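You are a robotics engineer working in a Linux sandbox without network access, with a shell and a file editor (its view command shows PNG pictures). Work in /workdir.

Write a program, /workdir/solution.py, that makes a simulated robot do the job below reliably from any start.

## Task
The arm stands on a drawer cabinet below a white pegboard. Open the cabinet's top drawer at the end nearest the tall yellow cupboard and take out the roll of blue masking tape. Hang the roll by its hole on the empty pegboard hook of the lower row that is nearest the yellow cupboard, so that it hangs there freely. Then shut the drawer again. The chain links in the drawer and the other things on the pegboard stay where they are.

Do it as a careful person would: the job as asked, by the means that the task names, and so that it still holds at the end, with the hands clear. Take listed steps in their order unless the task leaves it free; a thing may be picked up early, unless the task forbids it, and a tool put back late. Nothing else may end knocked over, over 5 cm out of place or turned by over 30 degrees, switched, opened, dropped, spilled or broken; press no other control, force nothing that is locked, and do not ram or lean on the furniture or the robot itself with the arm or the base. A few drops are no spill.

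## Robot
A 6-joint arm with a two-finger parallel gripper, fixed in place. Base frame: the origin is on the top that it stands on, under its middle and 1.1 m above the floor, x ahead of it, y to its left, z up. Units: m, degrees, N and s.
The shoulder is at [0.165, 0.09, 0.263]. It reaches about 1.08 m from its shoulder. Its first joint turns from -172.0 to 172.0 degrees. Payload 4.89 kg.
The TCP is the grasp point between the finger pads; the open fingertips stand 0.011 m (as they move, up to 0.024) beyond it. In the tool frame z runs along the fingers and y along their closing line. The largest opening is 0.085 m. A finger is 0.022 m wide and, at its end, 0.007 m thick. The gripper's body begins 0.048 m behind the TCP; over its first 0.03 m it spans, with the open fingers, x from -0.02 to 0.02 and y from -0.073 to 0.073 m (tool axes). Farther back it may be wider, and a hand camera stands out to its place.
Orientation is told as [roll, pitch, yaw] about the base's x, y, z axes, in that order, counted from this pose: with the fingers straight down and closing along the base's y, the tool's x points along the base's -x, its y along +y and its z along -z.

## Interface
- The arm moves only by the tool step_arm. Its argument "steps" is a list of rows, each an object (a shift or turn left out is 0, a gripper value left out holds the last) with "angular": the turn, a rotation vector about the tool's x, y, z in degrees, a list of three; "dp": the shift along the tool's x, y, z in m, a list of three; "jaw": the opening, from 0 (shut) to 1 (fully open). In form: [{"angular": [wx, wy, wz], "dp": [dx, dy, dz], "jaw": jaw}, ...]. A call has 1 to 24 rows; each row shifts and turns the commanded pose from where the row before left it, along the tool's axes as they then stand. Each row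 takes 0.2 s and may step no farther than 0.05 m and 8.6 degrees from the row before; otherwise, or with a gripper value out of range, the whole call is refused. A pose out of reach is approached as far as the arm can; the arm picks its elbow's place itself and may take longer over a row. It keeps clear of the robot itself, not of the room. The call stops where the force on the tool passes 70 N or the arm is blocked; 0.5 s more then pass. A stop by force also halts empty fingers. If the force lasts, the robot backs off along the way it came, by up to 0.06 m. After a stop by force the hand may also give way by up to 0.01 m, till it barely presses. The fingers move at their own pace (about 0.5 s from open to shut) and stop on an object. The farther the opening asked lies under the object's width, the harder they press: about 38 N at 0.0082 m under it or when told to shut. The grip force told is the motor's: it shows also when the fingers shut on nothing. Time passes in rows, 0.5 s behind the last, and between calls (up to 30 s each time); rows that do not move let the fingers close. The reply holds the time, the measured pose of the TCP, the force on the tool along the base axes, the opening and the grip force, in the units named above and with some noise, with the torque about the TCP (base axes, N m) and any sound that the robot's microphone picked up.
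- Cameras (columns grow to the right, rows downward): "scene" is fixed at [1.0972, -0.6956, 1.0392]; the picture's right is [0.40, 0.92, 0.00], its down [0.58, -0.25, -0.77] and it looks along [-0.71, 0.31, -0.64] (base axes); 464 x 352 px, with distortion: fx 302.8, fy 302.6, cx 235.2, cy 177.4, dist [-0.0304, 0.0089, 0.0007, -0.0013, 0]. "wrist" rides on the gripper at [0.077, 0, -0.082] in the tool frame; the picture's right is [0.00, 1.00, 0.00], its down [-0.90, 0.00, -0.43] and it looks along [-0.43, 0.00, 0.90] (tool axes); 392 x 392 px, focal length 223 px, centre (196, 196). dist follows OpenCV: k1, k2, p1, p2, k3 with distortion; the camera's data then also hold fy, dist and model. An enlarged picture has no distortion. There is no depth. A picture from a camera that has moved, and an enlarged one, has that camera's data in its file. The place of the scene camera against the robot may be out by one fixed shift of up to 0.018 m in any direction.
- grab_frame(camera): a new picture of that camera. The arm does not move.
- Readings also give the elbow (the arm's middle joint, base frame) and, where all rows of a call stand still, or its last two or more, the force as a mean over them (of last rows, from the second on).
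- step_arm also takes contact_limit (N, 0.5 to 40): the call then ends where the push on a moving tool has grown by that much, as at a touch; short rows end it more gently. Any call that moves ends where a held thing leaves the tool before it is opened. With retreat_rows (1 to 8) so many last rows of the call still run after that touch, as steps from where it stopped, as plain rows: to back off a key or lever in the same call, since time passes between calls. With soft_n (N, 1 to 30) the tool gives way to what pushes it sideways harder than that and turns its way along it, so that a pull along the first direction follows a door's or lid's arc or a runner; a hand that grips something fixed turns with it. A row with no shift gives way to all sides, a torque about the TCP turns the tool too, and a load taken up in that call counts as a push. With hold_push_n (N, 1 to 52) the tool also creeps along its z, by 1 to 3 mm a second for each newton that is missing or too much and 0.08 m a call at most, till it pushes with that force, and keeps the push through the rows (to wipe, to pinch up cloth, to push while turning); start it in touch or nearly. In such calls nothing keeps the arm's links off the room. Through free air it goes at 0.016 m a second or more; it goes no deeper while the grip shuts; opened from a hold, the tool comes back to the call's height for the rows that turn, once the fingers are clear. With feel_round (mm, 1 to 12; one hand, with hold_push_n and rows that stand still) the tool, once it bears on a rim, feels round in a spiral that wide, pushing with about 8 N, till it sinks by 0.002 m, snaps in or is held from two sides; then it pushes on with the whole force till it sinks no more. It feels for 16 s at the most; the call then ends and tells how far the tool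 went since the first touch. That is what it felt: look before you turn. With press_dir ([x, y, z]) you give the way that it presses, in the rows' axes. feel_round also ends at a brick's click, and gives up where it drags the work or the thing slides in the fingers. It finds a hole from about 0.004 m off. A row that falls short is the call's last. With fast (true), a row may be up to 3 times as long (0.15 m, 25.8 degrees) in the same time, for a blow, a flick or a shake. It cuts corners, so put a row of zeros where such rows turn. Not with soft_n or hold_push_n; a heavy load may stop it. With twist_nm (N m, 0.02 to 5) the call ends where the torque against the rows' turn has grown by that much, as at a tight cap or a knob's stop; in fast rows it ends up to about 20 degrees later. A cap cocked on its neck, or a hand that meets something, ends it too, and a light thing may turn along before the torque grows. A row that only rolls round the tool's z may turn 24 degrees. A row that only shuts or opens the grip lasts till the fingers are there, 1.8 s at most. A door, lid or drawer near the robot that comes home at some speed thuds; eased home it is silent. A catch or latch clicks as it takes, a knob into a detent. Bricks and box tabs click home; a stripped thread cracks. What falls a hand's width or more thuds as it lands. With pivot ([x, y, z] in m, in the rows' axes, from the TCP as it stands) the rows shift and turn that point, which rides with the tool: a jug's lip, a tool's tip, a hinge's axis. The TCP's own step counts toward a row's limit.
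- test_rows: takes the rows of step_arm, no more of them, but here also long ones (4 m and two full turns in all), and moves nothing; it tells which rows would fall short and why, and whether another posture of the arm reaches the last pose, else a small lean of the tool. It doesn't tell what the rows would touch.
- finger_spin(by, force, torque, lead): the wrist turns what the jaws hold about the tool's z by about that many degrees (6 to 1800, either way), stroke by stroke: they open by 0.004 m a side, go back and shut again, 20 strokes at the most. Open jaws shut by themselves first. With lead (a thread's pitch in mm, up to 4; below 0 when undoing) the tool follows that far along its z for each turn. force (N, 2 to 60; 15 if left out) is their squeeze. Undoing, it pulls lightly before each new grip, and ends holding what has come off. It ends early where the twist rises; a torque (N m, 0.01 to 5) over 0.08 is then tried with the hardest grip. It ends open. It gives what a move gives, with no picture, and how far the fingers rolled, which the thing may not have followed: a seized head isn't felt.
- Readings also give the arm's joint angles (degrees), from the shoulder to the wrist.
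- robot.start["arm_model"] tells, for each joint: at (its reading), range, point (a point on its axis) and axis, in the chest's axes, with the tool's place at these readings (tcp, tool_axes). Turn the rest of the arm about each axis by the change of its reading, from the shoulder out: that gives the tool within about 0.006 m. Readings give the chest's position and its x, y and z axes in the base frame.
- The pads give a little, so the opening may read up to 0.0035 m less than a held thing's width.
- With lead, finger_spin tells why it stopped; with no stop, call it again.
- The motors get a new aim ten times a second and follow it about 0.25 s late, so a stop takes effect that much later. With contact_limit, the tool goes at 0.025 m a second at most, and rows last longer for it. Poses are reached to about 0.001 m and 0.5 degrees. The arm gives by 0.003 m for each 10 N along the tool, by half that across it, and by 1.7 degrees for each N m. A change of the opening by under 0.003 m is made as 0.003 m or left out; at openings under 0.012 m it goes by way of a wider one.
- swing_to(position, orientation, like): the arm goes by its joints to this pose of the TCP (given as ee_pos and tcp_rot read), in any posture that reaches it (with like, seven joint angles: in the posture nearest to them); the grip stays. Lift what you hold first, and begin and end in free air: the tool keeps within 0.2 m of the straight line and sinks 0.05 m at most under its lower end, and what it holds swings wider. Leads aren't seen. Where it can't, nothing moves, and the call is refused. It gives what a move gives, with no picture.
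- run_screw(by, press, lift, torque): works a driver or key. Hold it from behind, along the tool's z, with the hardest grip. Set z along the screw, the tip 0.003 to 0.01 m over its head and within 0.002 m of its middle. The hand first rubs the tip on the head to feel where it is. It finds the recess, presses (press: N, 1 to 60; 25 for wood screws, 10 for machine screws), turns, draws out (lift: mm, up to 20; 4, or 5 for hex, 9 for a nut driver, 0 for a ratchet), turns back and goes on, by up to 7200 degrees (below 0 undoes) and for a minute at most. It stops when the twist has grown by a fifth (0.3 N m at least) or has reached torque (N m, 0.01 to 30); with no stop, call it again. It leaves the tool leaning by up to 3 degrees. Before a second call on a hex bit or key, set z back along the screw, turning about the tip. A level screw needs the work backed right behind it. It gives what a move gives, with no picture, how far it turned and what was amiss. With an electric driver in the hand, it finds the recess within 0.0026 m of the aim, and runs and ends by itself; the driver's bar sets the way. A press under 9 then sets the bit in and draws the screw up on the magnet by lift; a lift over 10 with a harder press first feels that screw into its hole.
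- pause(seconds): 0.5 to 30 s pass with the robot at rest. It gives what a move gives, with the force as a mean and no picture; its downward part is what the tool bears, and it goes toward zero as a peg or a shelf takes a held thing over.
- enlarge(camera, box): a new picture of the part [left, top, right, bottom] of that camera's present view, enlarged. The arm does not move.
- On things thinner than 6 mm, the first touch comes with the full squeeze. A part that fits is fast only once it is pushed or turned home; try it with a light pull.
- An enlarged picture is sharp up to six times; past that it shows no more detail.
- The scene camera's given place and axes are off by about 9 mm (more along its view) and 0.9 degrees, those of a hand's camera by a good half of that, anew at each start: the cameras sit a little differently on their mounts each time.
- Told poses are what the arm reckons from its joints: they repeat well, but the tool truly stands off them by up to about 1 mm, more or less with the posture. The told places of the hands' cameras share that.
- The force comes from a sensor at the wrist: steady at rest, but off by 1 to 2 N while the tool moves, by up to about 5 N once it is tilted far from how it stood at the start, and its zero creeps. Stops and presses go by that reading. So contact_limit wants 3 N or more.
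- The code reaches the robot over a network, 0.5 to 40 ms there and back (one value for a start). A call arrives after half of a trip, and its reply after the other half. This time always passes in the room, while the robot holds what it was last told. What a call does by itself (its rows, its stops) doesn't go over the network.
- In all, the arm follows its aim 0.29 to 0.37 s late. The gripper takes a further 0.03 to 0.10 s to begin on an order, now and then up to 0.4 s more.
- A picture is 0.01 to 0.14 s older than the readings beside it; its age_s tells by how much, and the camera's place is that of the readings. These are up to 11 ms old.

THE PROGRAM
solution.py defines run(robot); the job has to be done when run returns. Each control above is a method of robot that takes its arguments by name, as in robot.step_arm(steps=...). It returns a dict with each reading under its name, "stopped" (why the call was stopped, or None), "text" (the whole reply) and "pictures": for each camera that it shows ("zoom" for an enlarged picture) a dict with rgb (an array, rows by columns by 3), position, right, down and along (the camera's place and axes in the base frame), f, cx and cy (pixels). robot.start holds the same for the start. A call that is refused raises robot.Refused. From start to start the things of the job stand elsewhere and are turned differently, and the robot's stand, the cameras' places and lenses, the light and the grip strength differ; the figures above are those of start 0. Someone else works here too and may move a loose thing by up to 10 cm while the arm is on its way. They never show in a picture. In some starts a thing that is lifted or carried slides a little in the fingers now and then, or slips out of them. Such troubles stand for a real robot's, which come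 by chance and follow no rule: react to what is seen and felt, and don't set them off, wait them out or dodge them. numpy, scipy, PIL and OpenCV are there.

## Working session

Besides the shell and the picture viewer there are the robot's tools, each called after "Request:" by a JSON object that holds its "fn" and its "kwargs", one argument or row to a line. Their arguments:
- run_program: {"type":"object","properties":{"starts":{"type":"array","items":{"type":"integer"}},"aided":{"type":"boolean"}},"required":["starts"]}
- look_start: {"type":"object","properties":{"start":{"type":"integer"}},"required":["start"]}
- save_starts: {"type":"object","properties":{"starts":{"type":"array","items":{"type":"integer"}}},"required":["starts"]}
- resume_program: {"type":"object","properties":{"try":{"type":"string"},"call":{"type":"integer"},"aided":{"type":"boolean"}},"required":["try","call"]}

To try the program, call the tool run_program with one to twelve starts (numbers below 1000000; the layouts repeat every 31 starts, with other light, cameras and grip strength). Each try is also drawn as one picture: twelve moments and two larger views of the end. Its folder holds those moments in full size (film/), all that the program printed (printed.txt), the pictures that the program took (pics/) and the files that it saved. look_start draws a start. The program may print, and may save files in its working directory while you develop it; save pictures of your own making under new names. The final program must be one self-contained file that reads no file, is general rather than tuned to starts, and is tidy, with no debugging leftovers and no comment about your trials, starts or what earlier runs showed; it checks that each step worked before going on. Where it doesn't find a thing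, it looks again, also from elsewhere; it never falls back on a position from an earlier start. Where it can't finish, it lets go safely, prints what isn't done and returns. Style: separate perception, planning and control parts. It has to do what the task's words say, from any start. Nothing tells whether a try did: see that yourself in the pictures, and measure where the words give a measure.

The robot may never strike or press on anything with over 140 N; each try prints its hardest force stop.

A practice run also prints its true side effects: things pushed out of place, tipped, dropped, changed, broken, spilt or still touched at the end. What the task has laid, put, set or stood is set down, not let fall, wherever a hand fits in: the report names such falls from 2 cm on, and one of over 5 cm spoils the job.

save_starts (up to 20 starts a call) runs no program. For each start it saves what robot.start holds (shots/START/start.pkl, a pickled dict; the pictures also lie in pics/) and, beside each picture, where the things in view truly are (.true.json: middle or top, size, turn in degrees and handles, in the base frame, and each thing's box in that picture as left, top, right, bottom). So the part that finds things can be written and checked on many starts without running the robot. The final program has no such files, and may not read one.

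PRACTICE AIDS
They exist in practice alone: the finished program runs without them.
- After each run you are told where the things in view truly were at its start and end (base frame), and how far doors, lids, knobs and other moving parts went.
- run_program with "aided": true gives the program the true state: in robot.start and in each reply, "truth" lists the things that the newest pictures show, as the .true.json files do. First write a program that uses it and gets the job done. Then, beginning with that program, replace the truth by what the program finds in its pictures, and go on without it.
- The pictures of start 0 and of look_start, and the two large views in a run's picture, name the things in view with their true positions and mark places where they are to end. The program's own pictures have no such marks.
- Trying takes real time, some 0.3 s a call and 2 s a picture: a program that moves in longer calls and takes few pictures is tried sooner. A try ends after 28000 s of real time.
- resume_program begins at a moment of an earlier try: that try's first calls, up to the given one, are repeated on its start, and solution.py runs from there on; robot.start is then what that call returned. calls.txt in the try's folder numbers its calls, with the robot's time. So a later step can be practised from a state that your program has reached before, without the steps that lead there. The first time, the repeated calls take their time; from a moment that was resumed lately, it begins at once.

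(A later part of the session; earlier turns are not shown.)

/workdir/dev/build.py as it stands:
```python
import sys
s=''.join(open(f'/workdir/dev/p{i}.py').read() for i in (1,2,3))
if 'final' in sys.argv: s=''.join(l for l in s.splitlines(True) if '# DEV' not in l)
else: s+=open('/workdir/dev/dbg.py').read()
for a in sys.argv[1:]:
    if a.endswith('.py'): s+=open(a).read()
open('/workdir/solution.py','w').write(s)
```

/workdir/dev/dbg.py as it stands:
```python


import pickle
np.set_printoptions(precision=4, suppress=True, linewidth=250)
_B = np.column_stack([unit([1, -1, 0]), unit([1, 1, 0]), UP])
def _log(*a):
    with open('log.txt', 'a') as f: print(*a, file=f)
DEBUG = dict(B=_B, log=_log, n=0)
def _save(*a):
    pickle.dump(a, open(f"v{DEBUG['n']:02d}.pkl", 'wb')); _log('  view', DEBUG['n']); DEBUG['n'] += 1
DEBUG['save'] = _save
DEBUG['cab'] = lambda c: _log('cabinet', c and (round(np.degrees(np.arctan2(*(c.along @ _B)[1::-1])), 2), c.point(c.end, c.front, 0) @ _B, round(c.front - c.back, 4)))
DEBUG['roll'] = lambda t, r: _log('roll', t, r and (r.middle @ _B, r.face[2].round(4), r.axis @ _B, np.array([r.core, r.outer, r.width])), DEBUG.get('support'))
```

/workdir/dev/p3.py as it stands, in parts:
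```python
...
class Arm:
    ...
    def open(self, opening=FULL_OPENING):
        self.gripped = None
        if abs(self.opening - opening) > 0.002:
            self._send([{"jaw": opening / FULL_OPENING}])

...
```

Request:
{"fn": "run_program", "kwargs": {
  "starts": [1013,2016,1031,2005,2028,2112,2137,2096,2012,2008,2111,2136]
}}

```text
start 1013: the program ran to its end; ended at 170 s after 116 calls; force stops 0; side effects: none; picture: runs/027_start1013/film.png
truly, at the start (base frame, m): sixth left heavy drawer middle [0.436, -0.426, -0.099], slid to 0.0 (shut 0.0, open 0.35); bottom left tool board hook top [0.266, -0.75, 0.622], turned 135.0 degrees; duct tape middle [0.087, -0.57, 0.585], turned -56.0 degrees; adjustable spanner middle [0.126, -0.637, 0.727], turned 50.0 degrees; pipe wrench middle [-0.136, -0.36, 0.665], turned 64.0 degrees; duct tape middle [-0.254, -0.229, 0.788], turned -56.0 degrees; duct tape middle [-0.254, -0.229, 0.586], turned -56.0 degrees
truly, at the end (base frame, m): sixth left heavy drawer middle [0.436, -0.426, -0.099], slid to -0.0 (shut 0.0, open 0.35); masking tape middle [0.264, -0.751, 0.586], turned -33.0 degrees; bottom left tool board hook top [0.266, -0.75, 0.622], turned 135.0 degrees
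truly, parts that move: sixth left heavy drawer slides from 0 (shut) to 350 (open) mm: 0 at the start, 0 to 321.4 on the way, -0 at the end; fifth left heavy drawer slides from 0 (shut) to 350 (open) mm: 0 at the start, 0 to 0 on the way, 0 at the end; fourth left heavy drawer slides from 0 (shut) to 350 (open) mm: 0 at the start, 0 to 0 on the way, 0 at the end
The roll hangs on the hook and the drawer is shut.

start 2016: the program ran to its end; ended at 174 s after 114 calls; force stops 0; side effects: none; picture: runs/027_start2016/film.png
truly, at the start (base frame, m): sixth left heavy drawer middle [0.437, -0.497, -0.099], slid to 0.0 (shut 0.0, open 0.35); bottom left tool board hook top [0.266, -0.821, 0.622], turned 135.0 degrees; duct tape middle [0.087, -0.641, 0.585], turned -56.0 degrees; adjustable spanner middle [0.126, -0.708, 0.727], turned 50.0 degrees; pipe wrench middle [-0.135, -0.431, 0.665], turned 64.0 degrees; duct tape middle [-0.254, -0.299, 0.788], turned -56.0 degrees; duct tape middle [-0.254, -0.299, 0.586], turned -56.0 degrees
truly, at the end (base frame, m): sixth left heavy drawer middle [0.437, -0.497, -0.099], slid to -0.0 (shut 0.0, open 0.35); masking tape middle [0.265, -0.822, 0.586], turned -35.0 degrees; bottom left tool board hook top [0.266, -0.821, 0.622], turned 135.0 degrees
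truly, parts that move: sixth left heavy drawer slides from 0 (shut) to 350 (open) mm: 0 at the start, 0 to 322.6 on the way, -0 at the end; fifth left heavy drawer slides from 0 (shut) to 350 (open) mm: 0 at the start, 0 to 0 on the way, 0 at the end; fourth left heavy drawer slides from 0 (shut) to 350 (open) mm: 0 at the start, 0 to 0 on the way, 0 at the end
The roll hangs on the hook and the drawer is shut.

start 1031: the program ran to its end; ended at 176 s after 114 calls; force stops 0; side effects: none; picture: runs/027_start1031/film.png
truly, at the start (base frame, m): sixth left heavy drawer middle [0.472, -0.461, -0.099], slid to 0.0 (shut 0.0, open 0.35); bottom left tool board hook top [0.301, -0.785, 0.622], turned 135.0 degrees; duct tape middle [0.122, -0.605, 0.585], turned -56.0 degrees; adjustable spanner middle [0.161, -0.672, 0.727], turned 50.0 degrees; pipe wrench middle [-0.1, -0.396, 0.665], turned 64.0 degrees
truly, at the end (base frame, m): sixth left heavy drawer middle [0.472, -0.461, -0.099], slid to 0.0 (shut 0.0, open 0.35); masking tape middle [0.301, -0.785, 0.586], turned -33.0 degrees; bottom left tool board hook top [0.301, -0.785, 0.622], turned 135.0 degrees
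truly, parts that move: sixth left heavy drawer slides from 0 (shut) to 350 (open) mm: 0 at the start, 0 to 323.1 on the way, 0 at the end; fifth left heavy drawer slides from 0 (shut) to 350 (open) mm: 0 at the start, 0 to 0 on the way, 0 at the end; fourth left heavy drawer slides from 0 (shut) to 350 (open) mm: 0 at the start, 0 to 0 on the way, 0 at the end
The roll hangs on the hook and the drawer is shut.

start 2005: the program ran to its end; ended at 170 s after 116 calls; force stops 0; side effects: none; picture: runs/027_start2005/film.png
truly, at the start (base frame, m): sixth left heavy drawer middle [0.437, -0.426, -0.099], slid to 0.0 (shut 0.0, open 0.35); bottom left tool board hook top [0.266, -0.75, 0.622], turned 135.0 degrees; duct tape middle [0.087, -0.57, 0.585], turned -56.0 degrees; adjustable spanner middle [0.126, -0.637, 0.727], turned 50.0 degrees; pipe wrench middle [-0.136, -0.36, 0.665], turned 64.0 degrees; duct tape middle [-0.254, -0.229, 0.788], turned -56.0 degrees; duct tape middle [-0.254, -0.229, 0.586], turned -56.0 degrees
truly, at the end (base frame, m): sixth left heavy drawer middle [0.437, -0.426, -0.099], slid to 0.0 (shut 0.0, open 0.35); masking tape middle [0.264, -0.75, 0.586], turned -33.0 degrees; bottom left tool board hook top [0.266, -0.75, 0.622], turned 135.0 degrees
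truly, parts that move: sixth left heavy drawer slides from 0 (shut) to 350 (open) mm: 0 at the start, 0 to 320.9 on the way, 0 at the end; fifth left heavy drawer slides from 0 (shut) to 350 (open) mm: 0 at the start, 0 to 0 on the way, 0 at the end; fourth left heavy drawer slides from 0 (shut) to 350 (open) mm: 0 at the start, 0 to 0 on the way, 0 at the end
The roll hangs on the hook and the drawer is shut.

start 2028: the program ran to its end; ended at 169 s after 116 calls; force stops 0; side effects: none; picture: runs/027_start2028/film.png
truly, at the start (base frame, m): sixth left heavy drawer middle [0.437, -0.497, -0.099], slid to 0.0 (shut 0.0, open 0.35); bottom left tool board hook top [0.266, -0.821, 0.622], turned 135.0 degrees; duct tape middle [0.087, -0.641, 0.585], turned -56.0 degrees; adjustable spanner middle [0.126, -0.708, 0.727], turned 50.0 degrees; pipe wrench middle [-0.135, -0.431, 0.665], turned 64.0 degrees; duct tape middle [-0.254, -0.299, 0.788], turned -56.0 degrees; duct tape middle [-0.254, -0.299, 0.586], turned -56.0 degrees
truly, at the end (base frame, m): sixth left heavy drawer middle [0.437, -0.497, -0.099], slid to 0.0 (shut 0.0, open 0.35); masking tape middle [0.266, -0.82, 0.586], turned -34.0 degrees; bottom left tool board hook top [0.266, -0.821, 0.622], turned 135.0 degrees
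truly, parts that move: sixth left heavy drawer slides from 0 (shut) to 350 (open) mm: 0 at the start, 0 to 322.2 on the way, 0 at the end; fifth left heavy drawer slides from 0 (shut) to 350 (open) mm: 0 at the start, 0 to 0 on the way, 0 at the end; fourth left heavy drawer slides from 0 (shut) to 350 (open) mm: 0 at the start, 0 to 0 on the way, 0 at the end
The roll hangs on the hook and the drawer is shut.

start 2112: the program ran to its end; ended at 171 s after 113 calls; force stops 0; side effects: none; picture: runs/027_start2112/film.png
truly, at the start (base frame, m): sixth left heavy drawer middle [0.436, -0.497, -0.099], slid to 0.0 (shut 0.0, open 0.35); bottom left tool board hook top [0.266, -0.821, 0.622], turned 135.0 degrees; duct tape middle [0.087, -0.641, 0.585], turned -56.0 degrees; adjustable spanner middle [0.126, -0.708, 0.727], turned 50.0 degrees; pipe wrench middle [-0.136, -0.431, 0.665], turned 64.0 degrees; duct tape middle [-0.254, -0.299, 0.586], turned -56.0 degrees
truly, at the end (base frame, m): sixth left heavy drawer middle [0.436, -0.497, -0.099], slid to -0.0 (shut 0.0, open 0.35); masking tape middle [0.263, -0.822, 0.586], turned -33.0 degrees; bottom left tool board hook top [0.266, -0.821, 0.622], turned 135.0 degrees
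truly, parts that move: sixth left heavy drawer slides from 0 (shut) to 350 (open) mm: 0 at the start, 0 to 323.4 on the way, -0 at the end; fifth left heavy drawer slides from 0 (shut) to 350 (open) mm: 0 at the start, 0 to 0 on the way, 0 at the end; fourth left heavy drawer slides from 0 (shut) to 350 (open) mm: 0 at the start, 0 to 0 on the way, 0 at the end
The roll hangs on the hook and the drawer is shut.

start 2137: the program ran to its end; ended at 169 s after 114 calls; force stops 0; side effects: none; picture: runs/027_start2137/film.png
truly, at the start (base frame, m): sixth left heavy drawer middle [0.472, -0.461, -0.099], slid to 0.0 (shut 0.0, open 0.35); bottom left tool board hook top [0.301, -0.785, 0.622], turned 135.0 degrees; duct tape middle [0.122, -0.605, 0.585], turned -56.0 degrees; adjustable spanner middle [0.161, -0.672, 0.727], turned 50.0 degrees; pipe wrench middle [-0.1, -0.396, 0.665], turned 64.0 degrees; duct tape middle [-0.219, -0.264, 0.788], turned -56.0 degrees; duct tape middle [-0.219, -0.264, 0.586], turned -56.0 degrees
truly, at the end (base frame, m): sixth left heavy drawer middle [0.472, -0.461, -0.099], slid to 0.0 (shut 0.0, open 0.35); masking tape middle [0.303, -0.783, 0.586], turned -34.0 degrees; bottom left tool board hook top [0.301, -0.785, 0.622], turned 135.0 degrees
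truly, parts that move: sixth left heavy drawer slides from 0 (shut) to 350 (open) mm: 0 at the start, 0 to 323.3 on the way, 0 at the end; fifth left heavy drawer slides from 0 (shut) to 350 (open) mm: 0 at the start, 0 to 0 on the way, 0 at the end; fourth left heavy drawer slides from 0 (shut) to 350 (open) mm: 0 at the start, 0 to 0 on the way, 0 at the end
The roll hangs on the hook and the drawer is shut.

start 2096: the program ran to its end; ended at 174 s after 111 calls; force stops 0; side effects: none; picture: runs/027_start2096/film.png
truly, at the start (base frame, m): sixth left heavy drawer middle [0.437, -0.497, -0.099], slid to 0.0 (shut 0.0, open 0.35); bottom left tool board hook top [0.266, -0.821, 0.622], turned 135.0 degrees
truly, at the end (base frame, m): sixth left heavy drawer middle [0.437, -0.497, -0.099], slid to -0.0 (shut 0.0, open 0.35); masking tape middle [0.265, -0.822, 0.586], turned -36.0 degrees; bottom left tool board hook top [0.266, -0.821, 0.622], turned 135.0 degrees
truly, parts that move: sixth left heavy drawer slides from 0 (shut) to 350 (open) mm: 0 at the start, 0 to 322.6 on the way, -0 at the end; fifth left heavy drawer slides from 0 (shut) to 350 (open) mm: 0 at the start, 0 to 0 on the way, 0 at the end; fourth left heavy drawer slides from 0 (shut) to 350 (open) mm: 0 at the start, 0 to 0 on the way, 0 at the end
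The roll hangs on the hook and the drawer is shut.

start 2012: the program ran to its end; ended at 172 s after 114 calls; force stops 0; side effects: none; picture: runs/027_start2012/film.png
truly, at the start (base frame, m): sixth left heavy drawer middle [0.472, -0.462, -0.099], slid to 0.0 (shut 0.0, open 0.35); bottom left tool board hook top [0.301, -0.785, 0.622], turned 135.0 degrees; duct tape middle [0.122, -0.605, 0.585], turned -56.0 degrees; pipe wrench middle [-0.1, -0.396, 0.665], turned 64.0 degrees; adjustable spanner middle [0.161, -0.672, 0.727], turned 50.0 degrees
truly, at the end (base frame, m): sixth left heavy drawer middle [0.472, -0.462, -0.099], slid to -0.0 (shut 0.0, open 0.35); masking tape middle [0.298, -0.787, 0.586], turned -33.0 degrees; bottom left tool board hook top [0.301, -0.785, 0.622], turned 135.0 degrees
truly, parts that move: sixth left heavy drawer slides from 0 (shut) to 350 (open) mm: 0 at the start, 0 to 322 on the way, -0 at the end; fifth left heavy drawer slides from 0 (shut) to 350 (open) mm: 0 at the start, 0 to 0 on the way, 0 at the end; fourth left heavy drawer slides from 0 (shut) to 350 (open) mm: 0 at the start, 0 to 0 on the way, 0 at the end
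The roll hangs on the hook and the drawer is shut.

start 2008: the program ran to its end; ended at 166 s after 111 calls; force stops 0; side effects: none; picture: runs/027_start2008/film.png
truly, at the start (base frame, m): sixth left heavy drawer middle [0.437, -0.426, -0.099], slid to 0.0 (shut 0.0, open 0.35); bottom left tool board hook top [0.266, -0.75, 0.622], turned 135.0 degrees
truly, at the end (base frame, m): sixth left heavy drawer middle [0.437, -0.426, -0.099], slid to -0.0 (shut 0.0, open 0.35); masking tape middle [0.264, -0.75, 0.586], turned -31.0 degrees; bottom left tool board hook top [0.266, -0.75, 0.622], turned 135.0 degrees
truly, parts that move: sixth left heavy drawer slides from 0 (shut) to 350 (open) mm: 0 at the start, 0 to 321.5 on the way, -0 at the end; fifth left heavy drawer slides from 0 (shut) to 350 (open) mm: 0 at the start, 0 to 0 on the way, 0 at the end; fourth left heavy drawer slides from 0 (shut) to 350 (open) mm: 0 at the start, 0 to 0 on the way, 0 at the end
The roll hangs on the hook and the drawer is shut.

start 2111: the program ran to its end; ended at 177 s after 114 calls; force stops 0; side effects: none; picture: runs/027_start2111/film.png
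truly, at the start (base frame, m): sixth left heavy drawer middle [0.437, -0.426, -0.099], slid to 0.0 (shut 0.0, open 0.35); bottom left tool board hook top [0.266, -0.75, 0.622], turned 135.0 degrees; duct tape middle [0.087, -0.57, 0.585], turned -56.0 degrees; adjustable spanner middle [0.126, -0.637, 0.727], turned 50.0 degrees; pipe wrench middle [-0.136, -0.36, 0.665], turned 64.0 degrees
truly, at the end (base frame, m): sixth left heavy drawer middle [0.437, -0.426, -0.099], slid to -0.0 (shut 0.0, open 0.35); masking tape middle [0.266, -0.751, 0.586], turned -37.0 degrees; bottom left tool board hook top [0.266, -0.75, 0.622], turned 135.0 degrees
truly, parts that move: sixth left heavy drawer slides from 0 (shut) to 350 (open) mm: 0 at the start, 0 to 323 on the way, -0 at the end; fifth left heavy drawer slides from 0 (shut) to 350 (open) mm: 0 at the start, 0 to 0 on the way, 0 at the end; fourth left heavy drawer slides from 0 (shut) to 350 (open) mm: 0 at the start, 0 to 0 on the way, 0 at the end
The roll hangs on the hook and the drawer is shut.

start 2136: the program ran to its end; ended at 172 s after 115 calls; force stops 0; side effects: none; picture: runs/027_start2136/film.png
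truly, at the start (base frame, m): sixth left heavy drawer middle [0.472, -0.462, -0.099], slid to 0.0 (shut 0.0, open 0.35); bottom left tool board hook top [0.301, -0.785, 0.622], turned 135.0 degrees
truly, at the end (base frame, m): sixth left heavy drawer middle [0.472, -0.462, -0.099], slid to 0.0 (shut 0.0, open 0.35); masking tape middle [0.299, -0.787, 0.587], turned -5.0 degrees; bottom left tool board hook top [0.301, -0.785, 0.622], turned 135.0 degrees
truly, parts that move: sixth left heavy drawer slides from 0 (shut) to 350 (open) mm: 0 at the start, 0 to 323.1 on the way, 0 at the end; fifth left heavy drawer slides from 0 (shut) to 350 (open) mm: 0 at the start, 0 to 0 on the way, 0 at the end; fourth left heavy drawer slides from 0 (shut) to 350 (open) mm: 0 at the start, 0 to 0 on the way, 0 at the end
The roll hangs on the hook and the drawer is shut.
```

```bash
cd /workdir && grep -c REJECTED runs/027*/log.txt; grep -E "^roll|depth|borne|grasp the" runs/027_start2136/log.txt | cut -c1-220; cat runs/017_start120777/printed.txt; ls runs/017_start120777/pics | grep png | tr '\n' ' '; sed -n 60,125p runs/017_start120777/calls.txt | tr '\n' ';'
```

```text
runs/027_start1013/log.txt:2
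runs/027_start1031/log.txt:0
runs/027_start2005/log.txt:2
runs/027_start2008/log.txt:0
runs/027_start2012/log.txt:0
runs/027_start2016/log.txt:0
runs/027_start2028/log.txt:2
runs/027_start2096/log.txt:0
runs/027_start2111/log.txt:0
runs/027_start2112/log.txt:0
runs/027_start2136/log.txt:0
runs/027_start2137/log.txt:0
roll overview (array([ 0.6594,  0.3244, -0.1172]), np.float64(-0.1047), array([-0.0019,  0.0579,  0.9983]), array([0.0415, 0.056 , 0.025 ])) [([90, 90], [90, 90])]
choose grasp the roll -0.06 [-35.  59.  93. 151.  93.  10.] 0.048
roll near (array([ 0.6591,  0.3235, -0.1201]), np.float64(-0.1076), array([-0.0069, -0.0017,  1.    ]), array([0.0415, 0.056 , 0.025 ])) [([79, 77], [79, 78])]
roll both (array([ 0.6595,  0.3237, -0.1208]), np.float64(-0.1083), array([-0.0001,  0.0066,  1.    ]), array([0.042 , 0.0562, 0.025 ])) [([90, 90], [90, 90]), ([79, 77], [79, 79])]
depth 0.024731671116718694
roll between (array([ 0.6597,  0.3241, -0.1204]), np.float64(-0.1079), array([0.0059, 0.0025, 1.    ]), array([0.042 , 0.0562, 0.025 ])) [([49, 41], [49, 44])]
roll held (array([0.6596, 0.3235, 0.0866]), np.float64(0.0991), array([0.0068, 0.0029, 1.    ]), array([0.042 , 0.0562, 0.025 ])) [([35, 30], [37, 35])]
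roll held (array([ 0.7695, -0.2291,  0.6237]), np.float64(0.6238), array([-0.219 ,  0.9756,  0.0129]), array([0.042 , 0.0562, 0.025 ])) [([39, 37], [40, 39])]
roll held (array([ 0.7692, -0.2255,  0.6236]), np.float64(0.6236), array([-0.2105,  0.9776,  0.002 ]), array([0.042 , 0.0562, 0.025 ])) [([41, 37], [42, 38])]
roll held (array([ 0.7695, -0.3449,  0.6233]), np.float64(0.6232), array([-0.0592,  0.9982, -0.0119]), array([0.042 , 0.0562, 0.025 ])) [([35, 37], [39, 38])]
borne True [-0.0015 -0.     -0.0375] 0.0018423972783504494
roll held (array([ 0.7685, -0.3464,  0.5871]), np.float64(0.5869), array([-0.0608,  0.9981, -0.0125]), array([0.042 , 0.0562, 0.025 ])) [([34, 36], [39, 37])]
roll hanging (array([ 0.7687, -0.3467,  0.5853]), np.float64(0.5857), array([-0.049 ,  0.9983,  0.0314]), array([0.042 , 0.0562, 0.025 ])) [([87, 87], [90, 90])]
Setback: the fingers lost their hold.
Setback: the fingers did not get round the roll's wall.
The roll hangs on the hook and the drawer is shut.
000_scene.png 000_wrist.png 001_wrist.png 005_wrist.png 010_wrist.png 015_wrist.png 019_wrist.png 024_wrist.png 028_wrist.png 033_zoom.png 037_zoom.png 042_zoom.png 048_wrist.png 052_wrist.png 075_wrist.png 081_wrist.png 087_wrist.png 095_wrist.png 101_wrist.png 107_wrist.png 114_wrist.png 121_wrist.png 127_wrist.png 130_wrist.png 135_wrist.png 138_wrist.png 142_wrist.png 151_wrist.png 60 75.8 s step_arm;61 76.7 s step_arm;62 77.9 s step_arm;63 77.9 s grab_frame;64 79.4 s step_arm;65 79.4 s test_rows;66 82.8 s step_arm;67 83.7 s step_arm;68 83.7 s grab_frame;69 84.6 s step_arm;70 85.4 s step_arm;71 89.9 s step_arm;72 90.8 s step_arm;73 90.8 s grab_frame;74 92.2 s step_arm;75 94.0 s step_arm;76 94.0 s test_rows;77 97.4 s step_arm;78 98.3 s step_arm;79 99.7 s step_arm;80 99.7 s grab_frame;81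 101.3 s step_arm;82 101.4 s test_rows;83 104.8 s step_arm;84 105.7 s step_arm;85 105.7 s grab_frame;86 106.6 s step_arm;87 107.4 s step_arm;88 111.9 s step_arm;89 112.7 s step_arm;90 112.7 s grab_frame;91 114.6 s step_arm;92 114.7 s test_rows;93 118.1 s step_arm;94 118.9 s step_arm;95 120.2 s step_arm;96 120.2 s grab_frame;97 121.6 s step_arm;98 121.7 s test_rows;99 127.1 s step_arm;100 128.9 s step_arm;101 129.8 s step_arm;102 129.8 s grab_frame;103 130.7 s step_arm;104 131.5 s step_arm;105 135.9 s step_arm;106 136.8 s step_arm;107 136.8 s grab_frame;108 138.3 s step_arm;109 142.3 s step_arm;110 142.3 s grab_frame;111 142.5 s test_rows;112 148.0 s step_arm;113 148.8 s step_arm;114 148.8 s grab_frame;115 154.3 s step_arm;116 155.2 s step_arm;117 155.2 s grab_frame;118 156.0 s step_arm;119 160.8 s step_arm;120 160.8 s grab_frame;121 161.8 s step_arm;122 167.3 s step_arm;123 168.1 s step_arm;124 168.1 s test_rows;125 169.8 s step_arm;
```

Request:
{"fn": "run_program", "kwargs": {
  "starts": [120777,254391,407118]
}}

```text
start 120777: the program ran to its end; ended at 169 s after 111 calls; force stops 0; side effects: none; picture: runs/028_start120777/film.png
truly, at the start (base frame, m): sixth left heavy drawer middle [0.436, -0.497, -0.099], slid to 0.0 (shut 0.0, open 0.35); bottom left tool board hook top [0.266, -0.821, 0.622], turned 135.0 degrees
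truly, at the end (base frame, m): sixth left heavy drawer middle [0.436, -0.497, -0.099], slid to 0.0 (shut 0.0, open 0.35); masking tape middle [0.264, -0.823, 0.586], turned -35.0 degrees; bottom left tool board hook top [0.266, -0.821, 0.622], turned 135.0 degrees
truly, parts that move: sixth left heavy drawer slides from 0 (shut) to 350 (open) mm: 0 at the start, 0 to 323.1 on the way, 0 at the end; fifth left heavy drawer slides from 0 (shut) to 350 (open) mm: 0 at the start, 0 to 0 on the way, 0 at the end; fourth left heavy drawer slides from 0 (shut) to 350 (open) mm: 0 at the start, 0 to 0 on the way, 0 at the end
The roll hangs on the hook and the drawer is shut.

start 254391: the program ran to its end; ended at 216 s after 148 calls; force stops 0; side effects: none; picture: runs/028_start254391/film.png
truly, at the start (base frame, m): sixth left heavy drawer middle [0.472, -0.462, -0.099], slid to 0.0 (shut 0.0, open 0.35); bottom left tool board hook top [0.301, -0.785, 0.622], turned 135.0 degrees
truly, at the end (base frame, m): sixth left heavy drawer middle [0.472, -0.462, -0.099], slid to 0.0 (shut 0.0, open 0.35); masking tape middle [0.3, -0.787, 0.587], turned -2.0 degrees; bottom left tool board hook top [0.301, -0.785, 0.622], turned 135.0 degrees
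truly, parts that move: sixth left heavy drawer slides from 0 (shut) to 350 (open) mm: 0 at the start, 0 to 322.7 on the way, 0 at the end; fifth left heavy drawer slides from 0 (shut) to 350 (open) mm: 0 at the start, 0 to 0 on the way, 0 at the end; fourth left heavy drawer slides from 0 (shut) to 350 (open) mm: 0 at the start, 0 to 0 on the way, 0 at the end
Setback: the fingers lost their hold.
Setback: the fingers did not get round the roll's wall.
The roll hangs on the hook and the drawer is shut.

start 407118: the program ran to its end; ended at 169 s after 111 calls; force stops 0; side effects: none; picture: runs/028_start407118/film.png
truly, at the start (base frame, m): sixth left heavy drawer middle [0.472, -0.461, -0.099], slid to 0.0 (shut 0.0, open 0.35); bottom left tool board hook top [0.301, -0.785, 0.622], turned 135.0 degrees
truly, at the end (base frame, m): sixth left heavy drawer middle [0.472, -0.461, -0.099], slid to 0.0 (shut 0.0, open 0.35); masking tape middle [0.298, -0.79, 0.586], turned -40.0 degrees; bottom left tool board hook top [0.301, -0.785, 0.622], turned 135.0 degrees
truly, parts that move: sixth left heavy drawer slides from 0 (shut) to 350 (open) mm: 0 at the start, 0 to 323.6 on the way, 0 at the end; fifth left heavy drawer slides from 0 (shut) to 350 (open) mm: 0 at the start, 0 to 0 on the way, 0 at the end; fourth left heavy drawer slides from 0 (shut) to 350 (open) mm: 0 at the start, 0 to 0 on the way, 0 at the end
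The roll hangs on the hook and the drawer is shut.
```

```bash
cd /workdir && sed -n '/roll overview/,/roll hanging/p' runs/028_start254391/log.txt | cut -c1-230 | head -75; python3 -c "
import cv2,numpy as np
a=[cv2.imread(f'runs/017_start120777/pics/{k:03d}_wrist.png') for k in (75,81,87,95,101,107,114,121,127,130,142,151)]
cv2.imwrite('tmp/m.png',np.vstack([np.hstack(a[i:i+3]) for i in range(0,12,3)]))"
```

```text
roll overview (array([ 0.6598,  0.3227, -0.1176]), np.float64(-0.1051), array([0.0031, 0.0432, 0.9991]), array([0.0415, 0.056 , 0.025 ])) [([90, 90], [90, 90])]
  call 80.4 1 {} [0.6586 0.4514 0.2084] F [-0.8 -2.2 -0.7] w 0.0403 0.1 None []
choose grasp the roll -0.04 [-35.  59.  93. 151.  92.  10.] 0.045
  call 83.9 14 {} [ 0.6601  0.2799 -0.0224] F [ 0.1  0.3 -0.2] w 0.0409 0.1 None []
  call 84.8 1 {} [ 0.6605  0.2799 -0.0236] F [ 0.6 -0.1  0.5] w 0.0409 0.0 None []
  view 13
roll near (array([ 0.6596,  0.3219, -0.1199]), np.float64(-0.1074), array([-0.0034, -0.002 ,  1.    ]), array([0.0415, 0.056 , 0.025 ])) [([79, 80], [79, 80])]
roll both (array([ 0.6599,  0.3221, -0.1205]), np.float64(-0.108), array([0.    , 0.0039, 1.    ]), array([0.0418, 0.0562, 0.025 ])) [([90, 90], [90, 90]), ([79, 80], [79, 80])]
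  call 85.7 1 {} [ 0.6597  0.275  -0.0603] F [0.1 0.1 0.8] w 0.0403 0.0 None []
  call 86.5 1 {} [ 0.6602  0.2749 -0.0614] F [-0.   0.4  0.2] w 0.0403 0.0 None []
  call 90.9 18 {'contact_limit': 4} [ 0.6594  0.2749 -0.111 ] F [ 0.1 -0.2  1.4] w 0.0403 0.1 stopped in row 18: the force on the tool changed by as much as was asked; the commanded pose now lies on the row's line, as far along as
depth 0.02526014977147887
  call 91.8 1 {} [ 0.6594  0.2748 -0.107 ] F [0.1 0.6 0.2] w 0.0409 0.1 None []
  view 14
roll between (array([ 0.6596,  0.3226, -0.1201]), np.float64(-0.1076), array([0.0032, 0.0017, 1.    ]), array([0.0418, 0.0562, 0.025 ])) [([48, 43], [48, 45])]
  call 93.5 3 {} [ 0.6594  0.2748 -0.107 ] F [ 0.4 -0.   0.4] w 0.0195 41.0 None []
  call 95.8 17 {} [0.6599 0.2749 0.0078] F [ 0.1 -0.1  0.1] w 0.0 27.2 stopped in row 10: the held thing left the tool; the commanded pose is now the measured one []
choose look from 0.0 [-13.  51.  51.  84. 118. -53.] 0.053
  call 99.3 14 {} [0.659  0.4509 0.2093] F [-0.8 -2.4 -0.3] w 0.0 27.7 None []
  call 100.2 1 {} [0.6593 0.4513 0.2078] F [-1.2 -2.6 -0.7] w 0.0 27.7 None []
  call 101.6 1 {} [0.6592 0.4513 0.2085] F [-1.1 -2.5 -0.6] w 0.0853 0.0 None []
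  view 15
roll overview (array([ 0.6612,  0.3207, -0.1195]), np.float64(-0.1071), array([0.001 , 0.0293, 0.9996]), array([0.0418, 0.0562, 0.025 ])) [([90, 90], [90, 90])]
  call 103.1 1 {} [0.6592 0.4513 0.2085] F [-1.1 -2.7 -0.6] w 0.0403 0.1 None []
choose grasp the roll -0.03 [-36.  59.  93. 151.  92.   9.] 0.042
  call 106.6 14 {} [ 0.6611  0.2765 -0.0257] F [0.  0.3 0.5] w 0.0403 0.1 None []
  call 107.5 1 {} [ 0.6611  0.2763 -0.0258] F [-0.1  0.2  0. ] w 0.0403 0.1 None []
  view 16
roll near (array([ 0.6611,  0.321 , -0.1207]), np.float64(-0.1082), array([-0.0015, -0.0013,  1.    ]), array([0.0418, 0.0562, 0.025 ])) [([79, 79], [79, 79])]
roll both (array([ 0.661 ,  0.3208, -0.1204]), np.float64(-0.1079), array([0.001 , 0.0023, 1.    ]), array([0.0418, 0.0562, 0.025 ])) [([90, 90], [90, 90]), ([79, 79], [79, 79])]
  call 108.4 1 {} [ 0.6614  0.2743 -0.0607] F [-0.1 -0.4  0.5] w 0.0403 0.1 None []
  call 109.3 1 {} [ 0.6615  0.273  -0.0608] F [-0.1  0.2  0.7] w 0.0403 0.1 None []
  call 113.7 18 {'contact_limit': 4} [ 0.6607  0.2729 -0.1108] F [0.3 0.1 0.6] w 0.0403 0.1 stopped in row 18: the force on the tool changed by as much as was asked; the commanded pose now lies on the row's line, as far along as t
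depth 0.025181185137888598
  call 114.5 1 {} [ 0.6609  0.273  -0.1069] F [-0.1  0.1  0. ] w 0.0403 0.0 None []
  view 17
roll between None [([0, 0], [49, 46])]
  call 116.4 6 {} [ 0.6616  0.2732 -0.0272] F [ 0.1 -0.1  0.1] w 0.0403 0.1 None []
choose look from 0.0 [-13.  51.  51.  84. 118. -53.] 0.053
  call 119.9 14 {} [0.6597 0.4521 0.2083] F [-0.8 -2.5 -0.8] w 0.0403 0.1 None []
  call 120.8 1 {} [0.6588 0.4515 0.2085] F [-1.3 -2.4 -0.7] w 0.0403 0.1 None []
  call 122.0 1 {} [0.6587 0.4514 0.2095] F [-1.3 -2.6 -0.9] w 0.0853 0.1 None []
  view 18
roll overview (array([ 0.6523,  0.3781, -0.117 ]), np.float64(-0.1045), array([ 0.0362, -0.0358,  0.9987]), array([0.0418, 0.0562, 0.025 ])) [([90, 90], [90, 90])]
  call 124.1 1 {} [0.6587 0.4515 0.2095] F [-1.3 -2.3 -0.7] w 0.0403 0.2 None []
choose grasp the roll 0.04 [-32.  59.  92. 149.  88.  28.] 0.057
  call 128.0 16 {} [ 0.6432  0.3289 -0.0261] F [-0.1  0.2  0.2] w 0.0403 0.0 None []
  call 128.8 1 {} [ 0.6431  0.3289 -0.0263] F [0.2 0.2 0.2] w 0.0403 0.1 None []
  view 19
roll near (array([ 0.6526,  0.3774, -0.1207]), np.float64(-0.1082), array([ 0.0025, -0.0104,  0.9999]), array([0.0418, 0.0562, 0.025 ])) [([79, 79], [79, 79])]
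roll both (array([ 0.6525,  0.3774, -0.1205]), np.float64(-0.108), array([ 0.0036, -0.0056,  1.    ]), array([0.0418, 0.0562, 0.025 ])) [([90, 90], [90, 90]), ([79, 79], [79, 79])]
  call 129.7 1 {} [ 0.6405  0.3312 -0.06  ] F [0.1 0.5 0.4] w 0.0403 0.0 None []
  call 130.6 1 {} [ 0.6405  0.3316 -0.0615] F [-0.3 -0.1  0.2] w 0.0403 0.0 None []
  call 135.0 18 {'contact_limit': 4} [ 0.641   0.332  -0.1109] F [-0.4  0.1  0.7] w 0.0403 0.1 stopped in row 18: the force on the tool changed by as much as was asked; the commanded pose now lies on the row's line, as far along a
depth 0.024860068457756727
  call 135.8 1 {} [ 0.6408  0.3319 -0.1071] F [-0.2  0.2 -0.2] w 0.0403 0.0 None []
  view 20
roll between (array([ 0.6526,  0.3773, -0.1204]), np.float64(-0.1079), array([ 0.0035, -0.0006,  1.    ]), array([0.0418, 0.0562, 0.025 ])) [([51, 46], [51, 46])]
  call 137.3 3 {} [ 0.6408  0.3319 -0.1073] F [-0.1 -0.  -0.2] w 0.0164 41.5 None []
  call 141.4 17 {} [0.6406 0.3318 0.1003] F [-0.6 -0.  -1.6] w 0.0164 40.3 None []
  view 21
roll held (array([0.6522, 0.3761, 0.0876]), np.float64(0.1001), array([ 0.0095, -0.0039,  0.9999]), array([0.0418, 0.0562, 0.025 ])) [([32, 30], [36, 34])]
   in hand [0.     0.0457 0.0002] [-0.0084 -0.003  -1.    ]
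choose hang the roll 2.1 [-66.  54.  41. 189. 157. 102.] 0.022
choose reach the hook 2.35 [-58.  43.  60. 193. 156. 106.] 0.022
  call 147.0 24 {} [ 0.8113 -0.1809  0.5509] F [-4.7 -6.6 -2.8] w 0.0164 40.7 None []
  call 148.1 2 {} [ 0.7781 -0.2131  0.5768] F [-5.  -6.6 -3. ] w 0.0164 40.8 None []
  call 148.9 1 {} [ 0.7784 -0.2099  0.5796] F [-5.1 -6.9 -3.2] w 0.0164 40.6 None []
  view 22
roll held (array([ 0.7699, -0.2295,  0.6239]), np.float64(0.6239), array([-0.1983,  0.9801,  0.0056]), array([0.0418, 0.0562, 0.025 ])) [([40, 35], [43, 36])]
   in hand [-0.0005  0.046   0.0048] [-0.0025 -0.0006 -1.    ]
choose hang the roll 1.84 [-66.  54.  42. 190. 157. 101.] 0.026
choose reach the hook 2.35 [-57.  43.  61. 194. 156. 105.] 0.022
  call 150.0 1 {} [ 0.7779 -0.2061  0.5781] F [-5.2 -7.1 -2.9] w 0.0164 40.5 None []
  call 150.8 1 {} [ 0.7777 -0.2065  0.5788] F [-5.1 -7.1 -3. ] w 0.0164 40.4 None []
```

View /workdir/tmp/m.png

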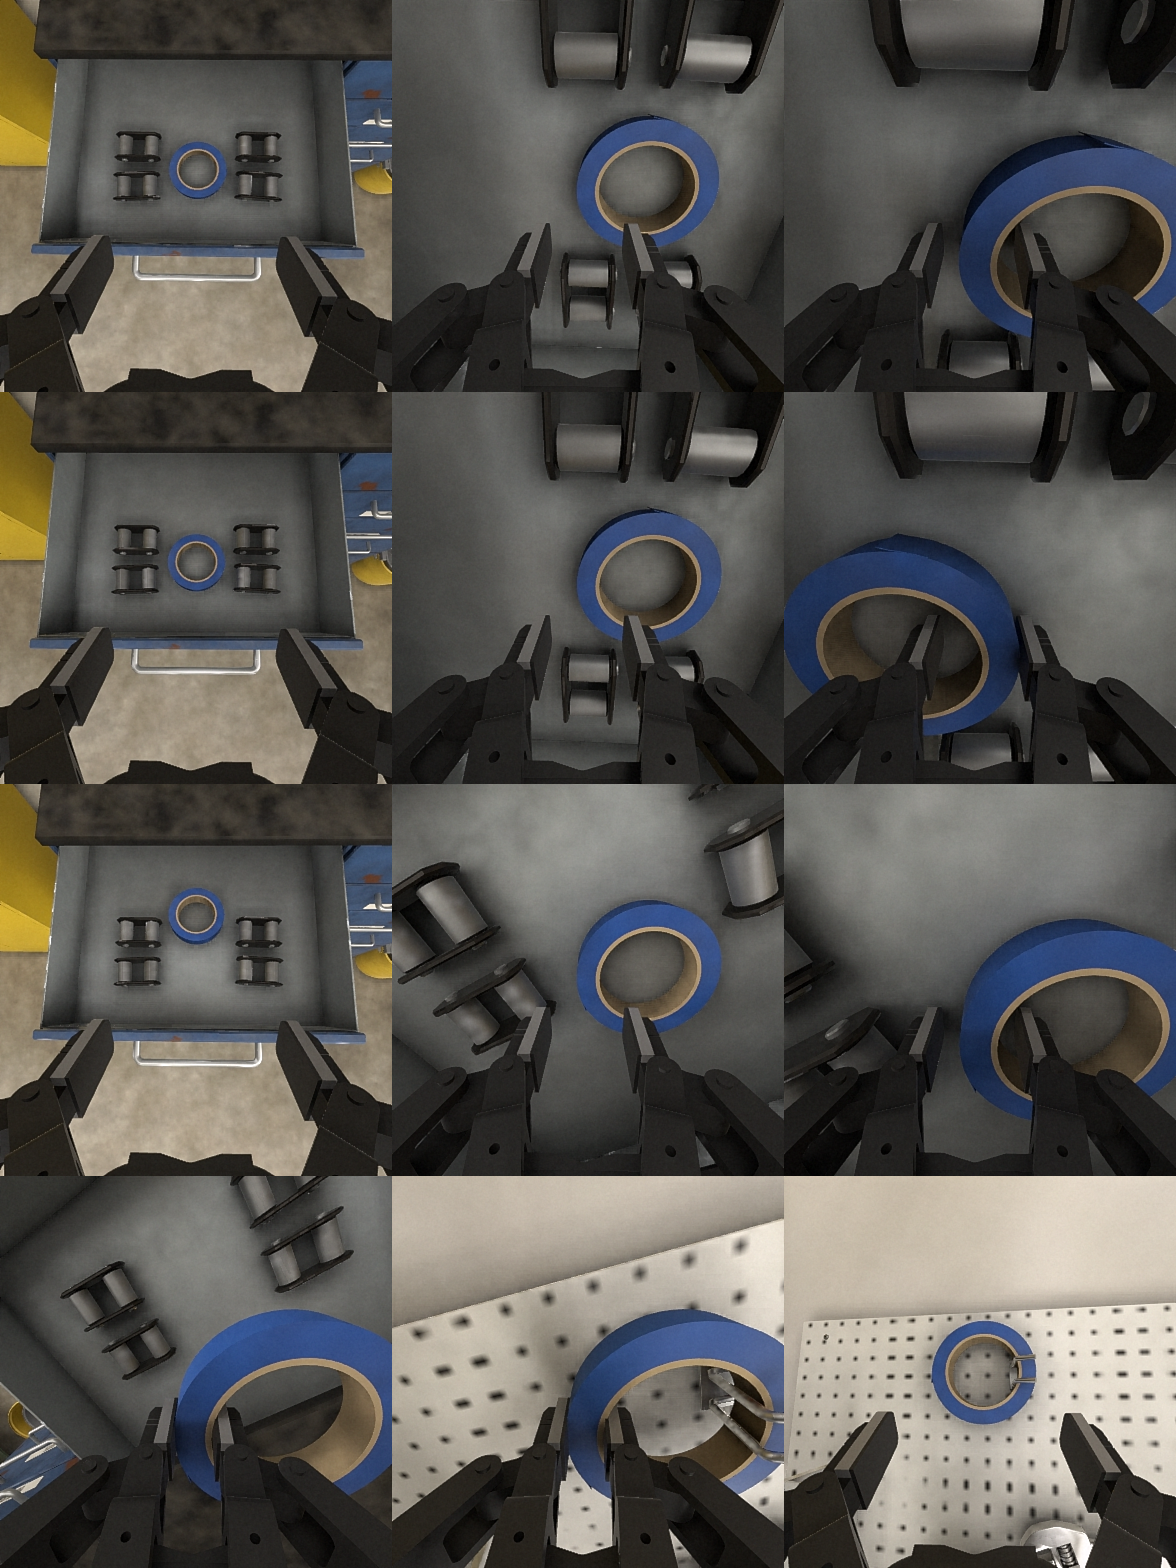

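```bash
cd /workdir && python3 - <<'E'
import glob,re
rows=[]
for f in sorted(glob.glob('runs/*/log.txt')):
    L=open(f).read().split('\n')
    k=0
    for i,l in enumerate(L):
        if l.startswith('roll between (') and i+2<len(L):
            a,b=L[i+1],L[i+2]
            wa=re.search(r' w (\S+) (\S+)',a); wb=re.search(r' w (\S+) (\S+) (.*)',b)
            if wa and wb and ' 3 {}' in a:
                t0=float(L[i-2].split()[1]); t1=float(a.split()[1])
                rows.append((f.split('/')[1],k,round(t1-t0,1),wa[1],wa[2],wb[1],wb[2],wb[3][:40])); k+=1
for r in rows:
    if 'None' not in r[-1] or float(r[3])>.0175: print(r)
import numpy as np
w=[float(r[3]) for r in rows if 'None' in r[-1]]; print(len(w),np.percentile(w,[0,10,50,90,100]))
E
```

```text
('009_start10', 0, 1.8, '0.0195', '30.8', '0.0195', '30.6', 'None []')
('009_start11', 0, 1.4, '0.0195', '25.8', '0.0195', '25.8', 'None []')
('009_start12', 0, 1.6, '0.0195', '29.6', '0.0195', '29.8', 'None []')
('009_start13', 0, 1.6, '0.0196', '43.6', '0.0196', '43.7', 'None []')
('009_start14', 0, 1.5, '0.0198', '34.7', '0.0198', '35.2', 'None []')
('009_start38', 0, 1.6, '0.0197', '30.7', '0.0', '20.7', 'stopped in row 6: the held thing left th')
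('009_start38', 1, 1.6, '0.0197', '31.4', '0.0197', '30.6', 'None []')
('009_start4', 0, 1.4, '0.0195', '40.9', '0.0195', '40.5', 'None []')
('009_start5', 0, 1.5, '0.0196', '32.7', '0.0196', '32.3', 'None []')
('009_start6', 0, 1.5, '0.0195', '32.8', '0.0195', '32.5', 'None []')
('009_start7', 0, 1.8, '0.0195', '29.8', '0.0195', '30.0', 'None []')
('009_start8', 0, 1.5, '0.0197', '43.1', '0.0197', '42.6', 'None []')
('009_start9', 0, 1.4, '0.0195', '35.6', '0.0195', '36.1', 'None []')
('010_start100', 0, 1.5, '0.0196', '42.0', '0.0196', '41.7', 'None []')
('010_start100', 3, 1.5, '0.0192', '42.0', '0.0192', '42.0', 'None []')
('010_start101', 0, 1.6, '0.0195', '29.8', '0.0', '21.3', 'stopped in row 9: the held thing left th')
('010_start101', 1, 1.4, '0.0195', '29.9', '0.0195', '29.9', 'None []')
('010_start102', 0, 1.4, '0.0195', '40.7', '0.0195', '41.0', 'None []')
('010_start103', 0, 1.4, '0.0196', '39.4', '0.0196', '39.9', 'None []')
('010_start104', 0, 1.8, '0.0195', '24.7', '0.0195', '25.0', 'None []')
('010_start106', 0, 1.7, '0.0196', '36.2', '0.0196', '35.9', 'None []')
('010_start107', 0, 2.0, '0.0196', '34.6', '0.0196', '34.7', 'None []')
('010_start108', 0, 1.5, '0.0196', '38.9', '0.0196', '38.3', 'None []')
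('010_start109', 0, 1.6, '0.0196', '23.9', '0.0196', '23.7', 'None []')
('010_start110', 0, 1.4, '0.0195', '34.8', '0.0195', '34.3', 'None []')
('010_start111', 0, 1.5, '0.0196', '22.8', '0.0196', '23.1', 'None []')
('011_start100', 0, 1.5, '0.0196', '42.0', '0.0196', '41.8', 'None []')
('011_start105', 0, 1.6, '0.0195', '31.5', '0.0195', '31.6', 'None []')
('011_start200', 0, 1.8, '0.0196', '32.1', '0.0196', '31.7', 'None []')
('011_start201', 0, 1.5, '0.0195', '31.7', '0.0195', '31.8', 'None []')
('011_start202', 0, 1.5, '0.0197', '31.1', '0.0', '20.0', 'stopped in row 11: the held thing left t')
('011_start202', 1, 1.7, '0.0197', '30.4', '0.0197', '31.0', 'None []')
('011_start203', 0, 1.5, '0.0198', '43.7', '0.0198', '44.0', 'None []')
('011_start204', 0, 1.5, '0.0197', '24.4', '0.0', '20.2', 'stopped in row 10: the held thing left t')
('011_start204', 1, 1.7, '0.0191', '25.3', '0.0191', '25.0', 'None []')
('011_start205', 0, 1.5, '0.0196', '27.8', '0.0196', '27.6', 'None []')
('011_start206', 0, 1.4, '0.0196', '35.9', '0.0196', '35.6', 'None []')
('011_start207', 0, 1.7, '0.0195', '40.1', '0.0', '28.1', 'stopped in row 12: the held thing left t')
('011_start207', 1, 1.4, '0.0195', '39.4', '0.0195', '39.4', 'None []')
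('011_start208', 0, 1.5, '0.0195', '26.6', '0.0195', '27.4', 'None []')
('011_start209', 0, 1.5, '0.0197', '24.5', '0.0197', '23.8', 'None []')
('012_start0', 0, 1.5, '0.0197', '38.0', '0.0197', '38.2', 'None []')
('012_start1', 0, 1.5, '0.0196', '30.6', '0.0196', '30.8', 'None []')
('012_start1', 1, 1.5, '0.0196', '30.6', '0.0196', '31.2', 'None []')
('012_start10', 0, 1.8, '0.0195', '30.3', '0.0195', '30.5', 'None []')
('012_start11', 0, 1.5, '0.0195', '25.9', '0.0195', '25.2', 'None []')
('012_start2', 0, 1.5, '0.0195', '34.9', '0.0195', '34.6', 'None []')
('012_start2', 1, 1.6, '0.0182', '35.0', '0.0179', '35.3', 'None []')
('012_start3', 0, 1.4, '0.0195', '42.2', '0.0195', '42.8', 'None []')
('012_start4', 0, 1.5, '0.0195', '40.8', '0.0195', '40.5', 'None []')
('012_start6', 0, 1.8, '0.0195', '32.6', '0.0195', '33.1', 'None []')
('012_start7', 0, 1.8, '0.0195', '30.1', '0.0191', '29.5', 'None []')
('012_start8', 0, 1.5, '0.0197', '43.2', '0.0197', '42.7', 'None []')
('012_start8', 1, 1.5, '0.0197', '42.1', '0.0197', '42.6', 'None []')
('012_start9', 0, 1.4, '0.0185', '35.9', '0.0185', '35.9', 'None []')
('014_start0', 0, 1.6, '0.0197', '38.0', '0.0197', '38.2', 'None []')
('014_start1', 0, 1.5, '0.0196', '30.9', '0.0196', '31.0', 'None []')
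('014_start10', 0, 1.8, '0.0195', '31.0', '0.0195', '31.1', 'None []')
('014_start11', 0, 1.5, '0.0201', '25.3', '0.0201', '25.5', 'None []')
('014_start2', 0, 1.5, '0.0195', '34.9', '0.0195', '34.7', 'None []')
('014_start3', 0, 1.5, '0.0195', '42.7', '0.0195', '42.7', 'None []')
('014_start4', 0, 1.5, '0.0195', '40.7', '0.0195', '40.4', 'None []')
('014_start5', 0, 1.5, '0.0196', '32.8', '0.0196', '32.7', 'None []')
('014_start6', 0, 1.6, '0.0195', '33.5', '0.0195', '32.5', 'None []')
('014_start6', 1, 1.6, '0.0195', '32.8', '0.0195', '32.5', 'None []')
('014_start7', 0, 1.6, '0.0195', '29.7', '0.0195', '30.1', 'None []')
('014_start8', 0, 1.5, '0.0197', '42.9', '0.0197', '42.5', 'None []')
('014_start9', 0, 1.4, '0.0195', '35.5', '0.0195', '35.2', 'None []')
('015_start0', 0, 1.5, '0.0197', '37.9', '0.0197', '37.6', 'None []')
('015_start0', 1, 1.5, '0.0197', '37.9', '0.0197', '37.6', 'None []')
('015_start1', 0, 1.8, '0.0196', '30.7', '0.0196', '30.7', 'None []')
('015_start10', 0, 1.9, '0.0203', '31.3', '0.0203', '31.1', 'None []')
('015_start11', 0, 1.4, '0.0204', '25.7', '0.0201', '25.7', 'None []')
('015_start2', 0, 1.6, '0.0195', '34.5', '0.0195', '34.8', 'None []')
('015_start3', 0, 1.7, '0.0195', '42.4', '0.0195', '43.4', 'None []')
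('015_start4', 0, 1.5, '0.0195', '41.0', '0.0195', '40.8', 'None []')
('015_start5', 0, 1.7, '0.0196', '32.8', '0.0196', '32.8', 'None []')
('015_start6', 0, 1.6, '0.0195', '32.6', '0.0195', '32.3', 'None []')
('015_start7', 0, 1.5, '0.0195', '29.6', '0.0195', '30.1', 'None []')
('015_start8', 0, 1.6, '0.0197', '43.3', '0.0197', '42.7', 'None []')
('015_start9', 0, 1.4, '0.0195', '35.9', '0.0195', '35.3', 'None []')
('015_start9', 1, 1.6, '0.0195', '36.0', '0.0195', '35.4', 'None []')
('016_start300', 0, 1.5, '0.0195', '37.7', '0.0195', '37.8', 'None []')
('016_start301', 0, 1.6, '0.0195', '30.4', '0.0195', '31.0', 'None []')
('016_start302', 0, 1.6, '0.0194', '31.7', '0.0194', '32.1', 'None []')
('016_start303', 0, 1.5, '0.0195', '29.4', '0.0195', '30.1', 'None []')
('016_start304', 0, 1.5, '0.0195', '26.2', '0.0195', '25.9', 'None []')
('016_start305', 0, 1.5, '0.0195', '40.4', '0.0195', '40.9', 'None []')
('016_start306', 0, 1.5, '0.0197', '24.7', '0.0197', '25.0', 'None []')
('016_start307', 0, 1.6, '0.0196', '25.0', '0.0196', '24.7', 'None []')
('016_start308', 0, 1.5, '0.0196', '27.8', '0.0196', '27.5', 'None []')
('016_start309', 0, 1.8, '0.0196', '25.7', '0.0196', '25.2', 'None []')
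('016_start310', 0, 1.4, '0.0196', '31.6', '0.0196', '30.9', 'None []')
('016_start311', 0, 1.5, '0.0196', '31.7', '0.0196', '31.2', 'None []')
('027_start1013', 0, 1.7, '0.0197', '25.7', '0.0197', '25.8', 'None []')
('027_start1031', 0, 1.8, '0.0195', '34.6', '0.0195', '35.2', 'None []')
('027_start2005', 0, 1.5, '0.0196', '29.2', '0.0196', '28.2', 'None []')
('027_start2008', 0, 1.5, '0.0196', '30.0', '0.0196', '29.9', 'None []')
('027_start2012', 0, 1.5, '0.0196', '43.7', '0.0196', '44.0', 'None []')
('027_start2016', 0, 1.7, '0.0196', '44.1', '0.0196', '43.6', 'None []')
('027_start2028', 0, 1.7, '0.0196', '30.9', '0.0196', '30.4', 'None []')
('027_start2096', 0, 1.8, '0.0197', '29.8', '0.0197', '29.8', 'None []')
('027_start2111', 0, 1.7, '0.0195', '39.6', '0.0195', '39.9', 'None []')
('027_start2112', 0, 1.4, '0.0196', '24.9', '0.0196', '24.9', 'None []')
('027_start2136', 0, 1.5, '0.0196', '25.6', '0.0196', '25.2', 'None []')
('027_start2137', 0, 1.4, '0.0195', '31.5', '0.0195', '31.7', 'None []')
('028_start120777', 0, 1.5, '0.0198', '39.8', '0.0198', '40.0', 'None []')
('028_start254391', 0, 1.7, '0.0195', '41.0', '0.0', '27.2', 'stopped in row 10: the held thing left t')
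('028_start407118', 0, 1.5, '0.0196', '43.8', '0.0196', '43.6', 'None []')
112 [0.0163  0.01911 0.0195  0.0197  0.0204 ]
```

```bash
cd /workdir && python3 dev/build.py final && diff runs/017_start1013/solution.py solution.py; grep -nE "DEBUG|DEV|open\(|pickle|truth" solution.py; awk 'length>100' solution.py; python3 -m pyflakes solution.py 2>&1 | head; python3 -c "import solution"; wc -l solution.py
```

```text
774a775,781
>     def routes_from_board(self, pose, distance):
>         """Level paths out from the pegboard: straight, or aslant to keep off the robot's mast."""
>         position, rotation = pose
>         for aside in (0, 0.25, 0.5, 1):
>             way = self.scene.cabinet.point(aside, 1, 0)
>             yield [(position + way * part, rotation) for part in np.linspace(0, distance, 16)[1:]]
> 
1009,1011c1016,1018
<     def go(self, pose):
<         """Take the shortest free route to a pose that the robot accepts."""
<         for route in self.planner.routes(self.arm.joints, pose, self.arm.opening):
---
>     def take_route(self, routes):
>         """Go along the first of the routes that the robot accepts."""
>         for route in routes:
1016a1024,1026
>     def go(self, pose):
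>         self.take_route(self.planner.routes(self.arm.joints, pose, self.arm.opening))
> 
1031c1041
<             self.arm.shift(behind * cabinet.out, 0.025)
---
>             self.take_route(self.planner.routes_from_board(self.arm.pose, behind))
1345c1355
<         if self.scene.cabinet:
---
>         if self.scene.handle is not None:
983:    def open(self, opening=FULL_OPENING):
1031:        self.arm.open()
1127:        arm.open(HANDLE_OPENING)
1150:            self.arm.open(HANDLE_OPENING)
1222:        self.arm.open(roll.wall + ROLL_PLAY)
1255:        arm.open(roll.wall + ROLL_PLAY)
1301:        self.arm.open(self.arm.opening + play)
1353:            self.arm.open(HANDLE_OPENING)
python3.13: No module named pyflakes
1374 solution.py
```

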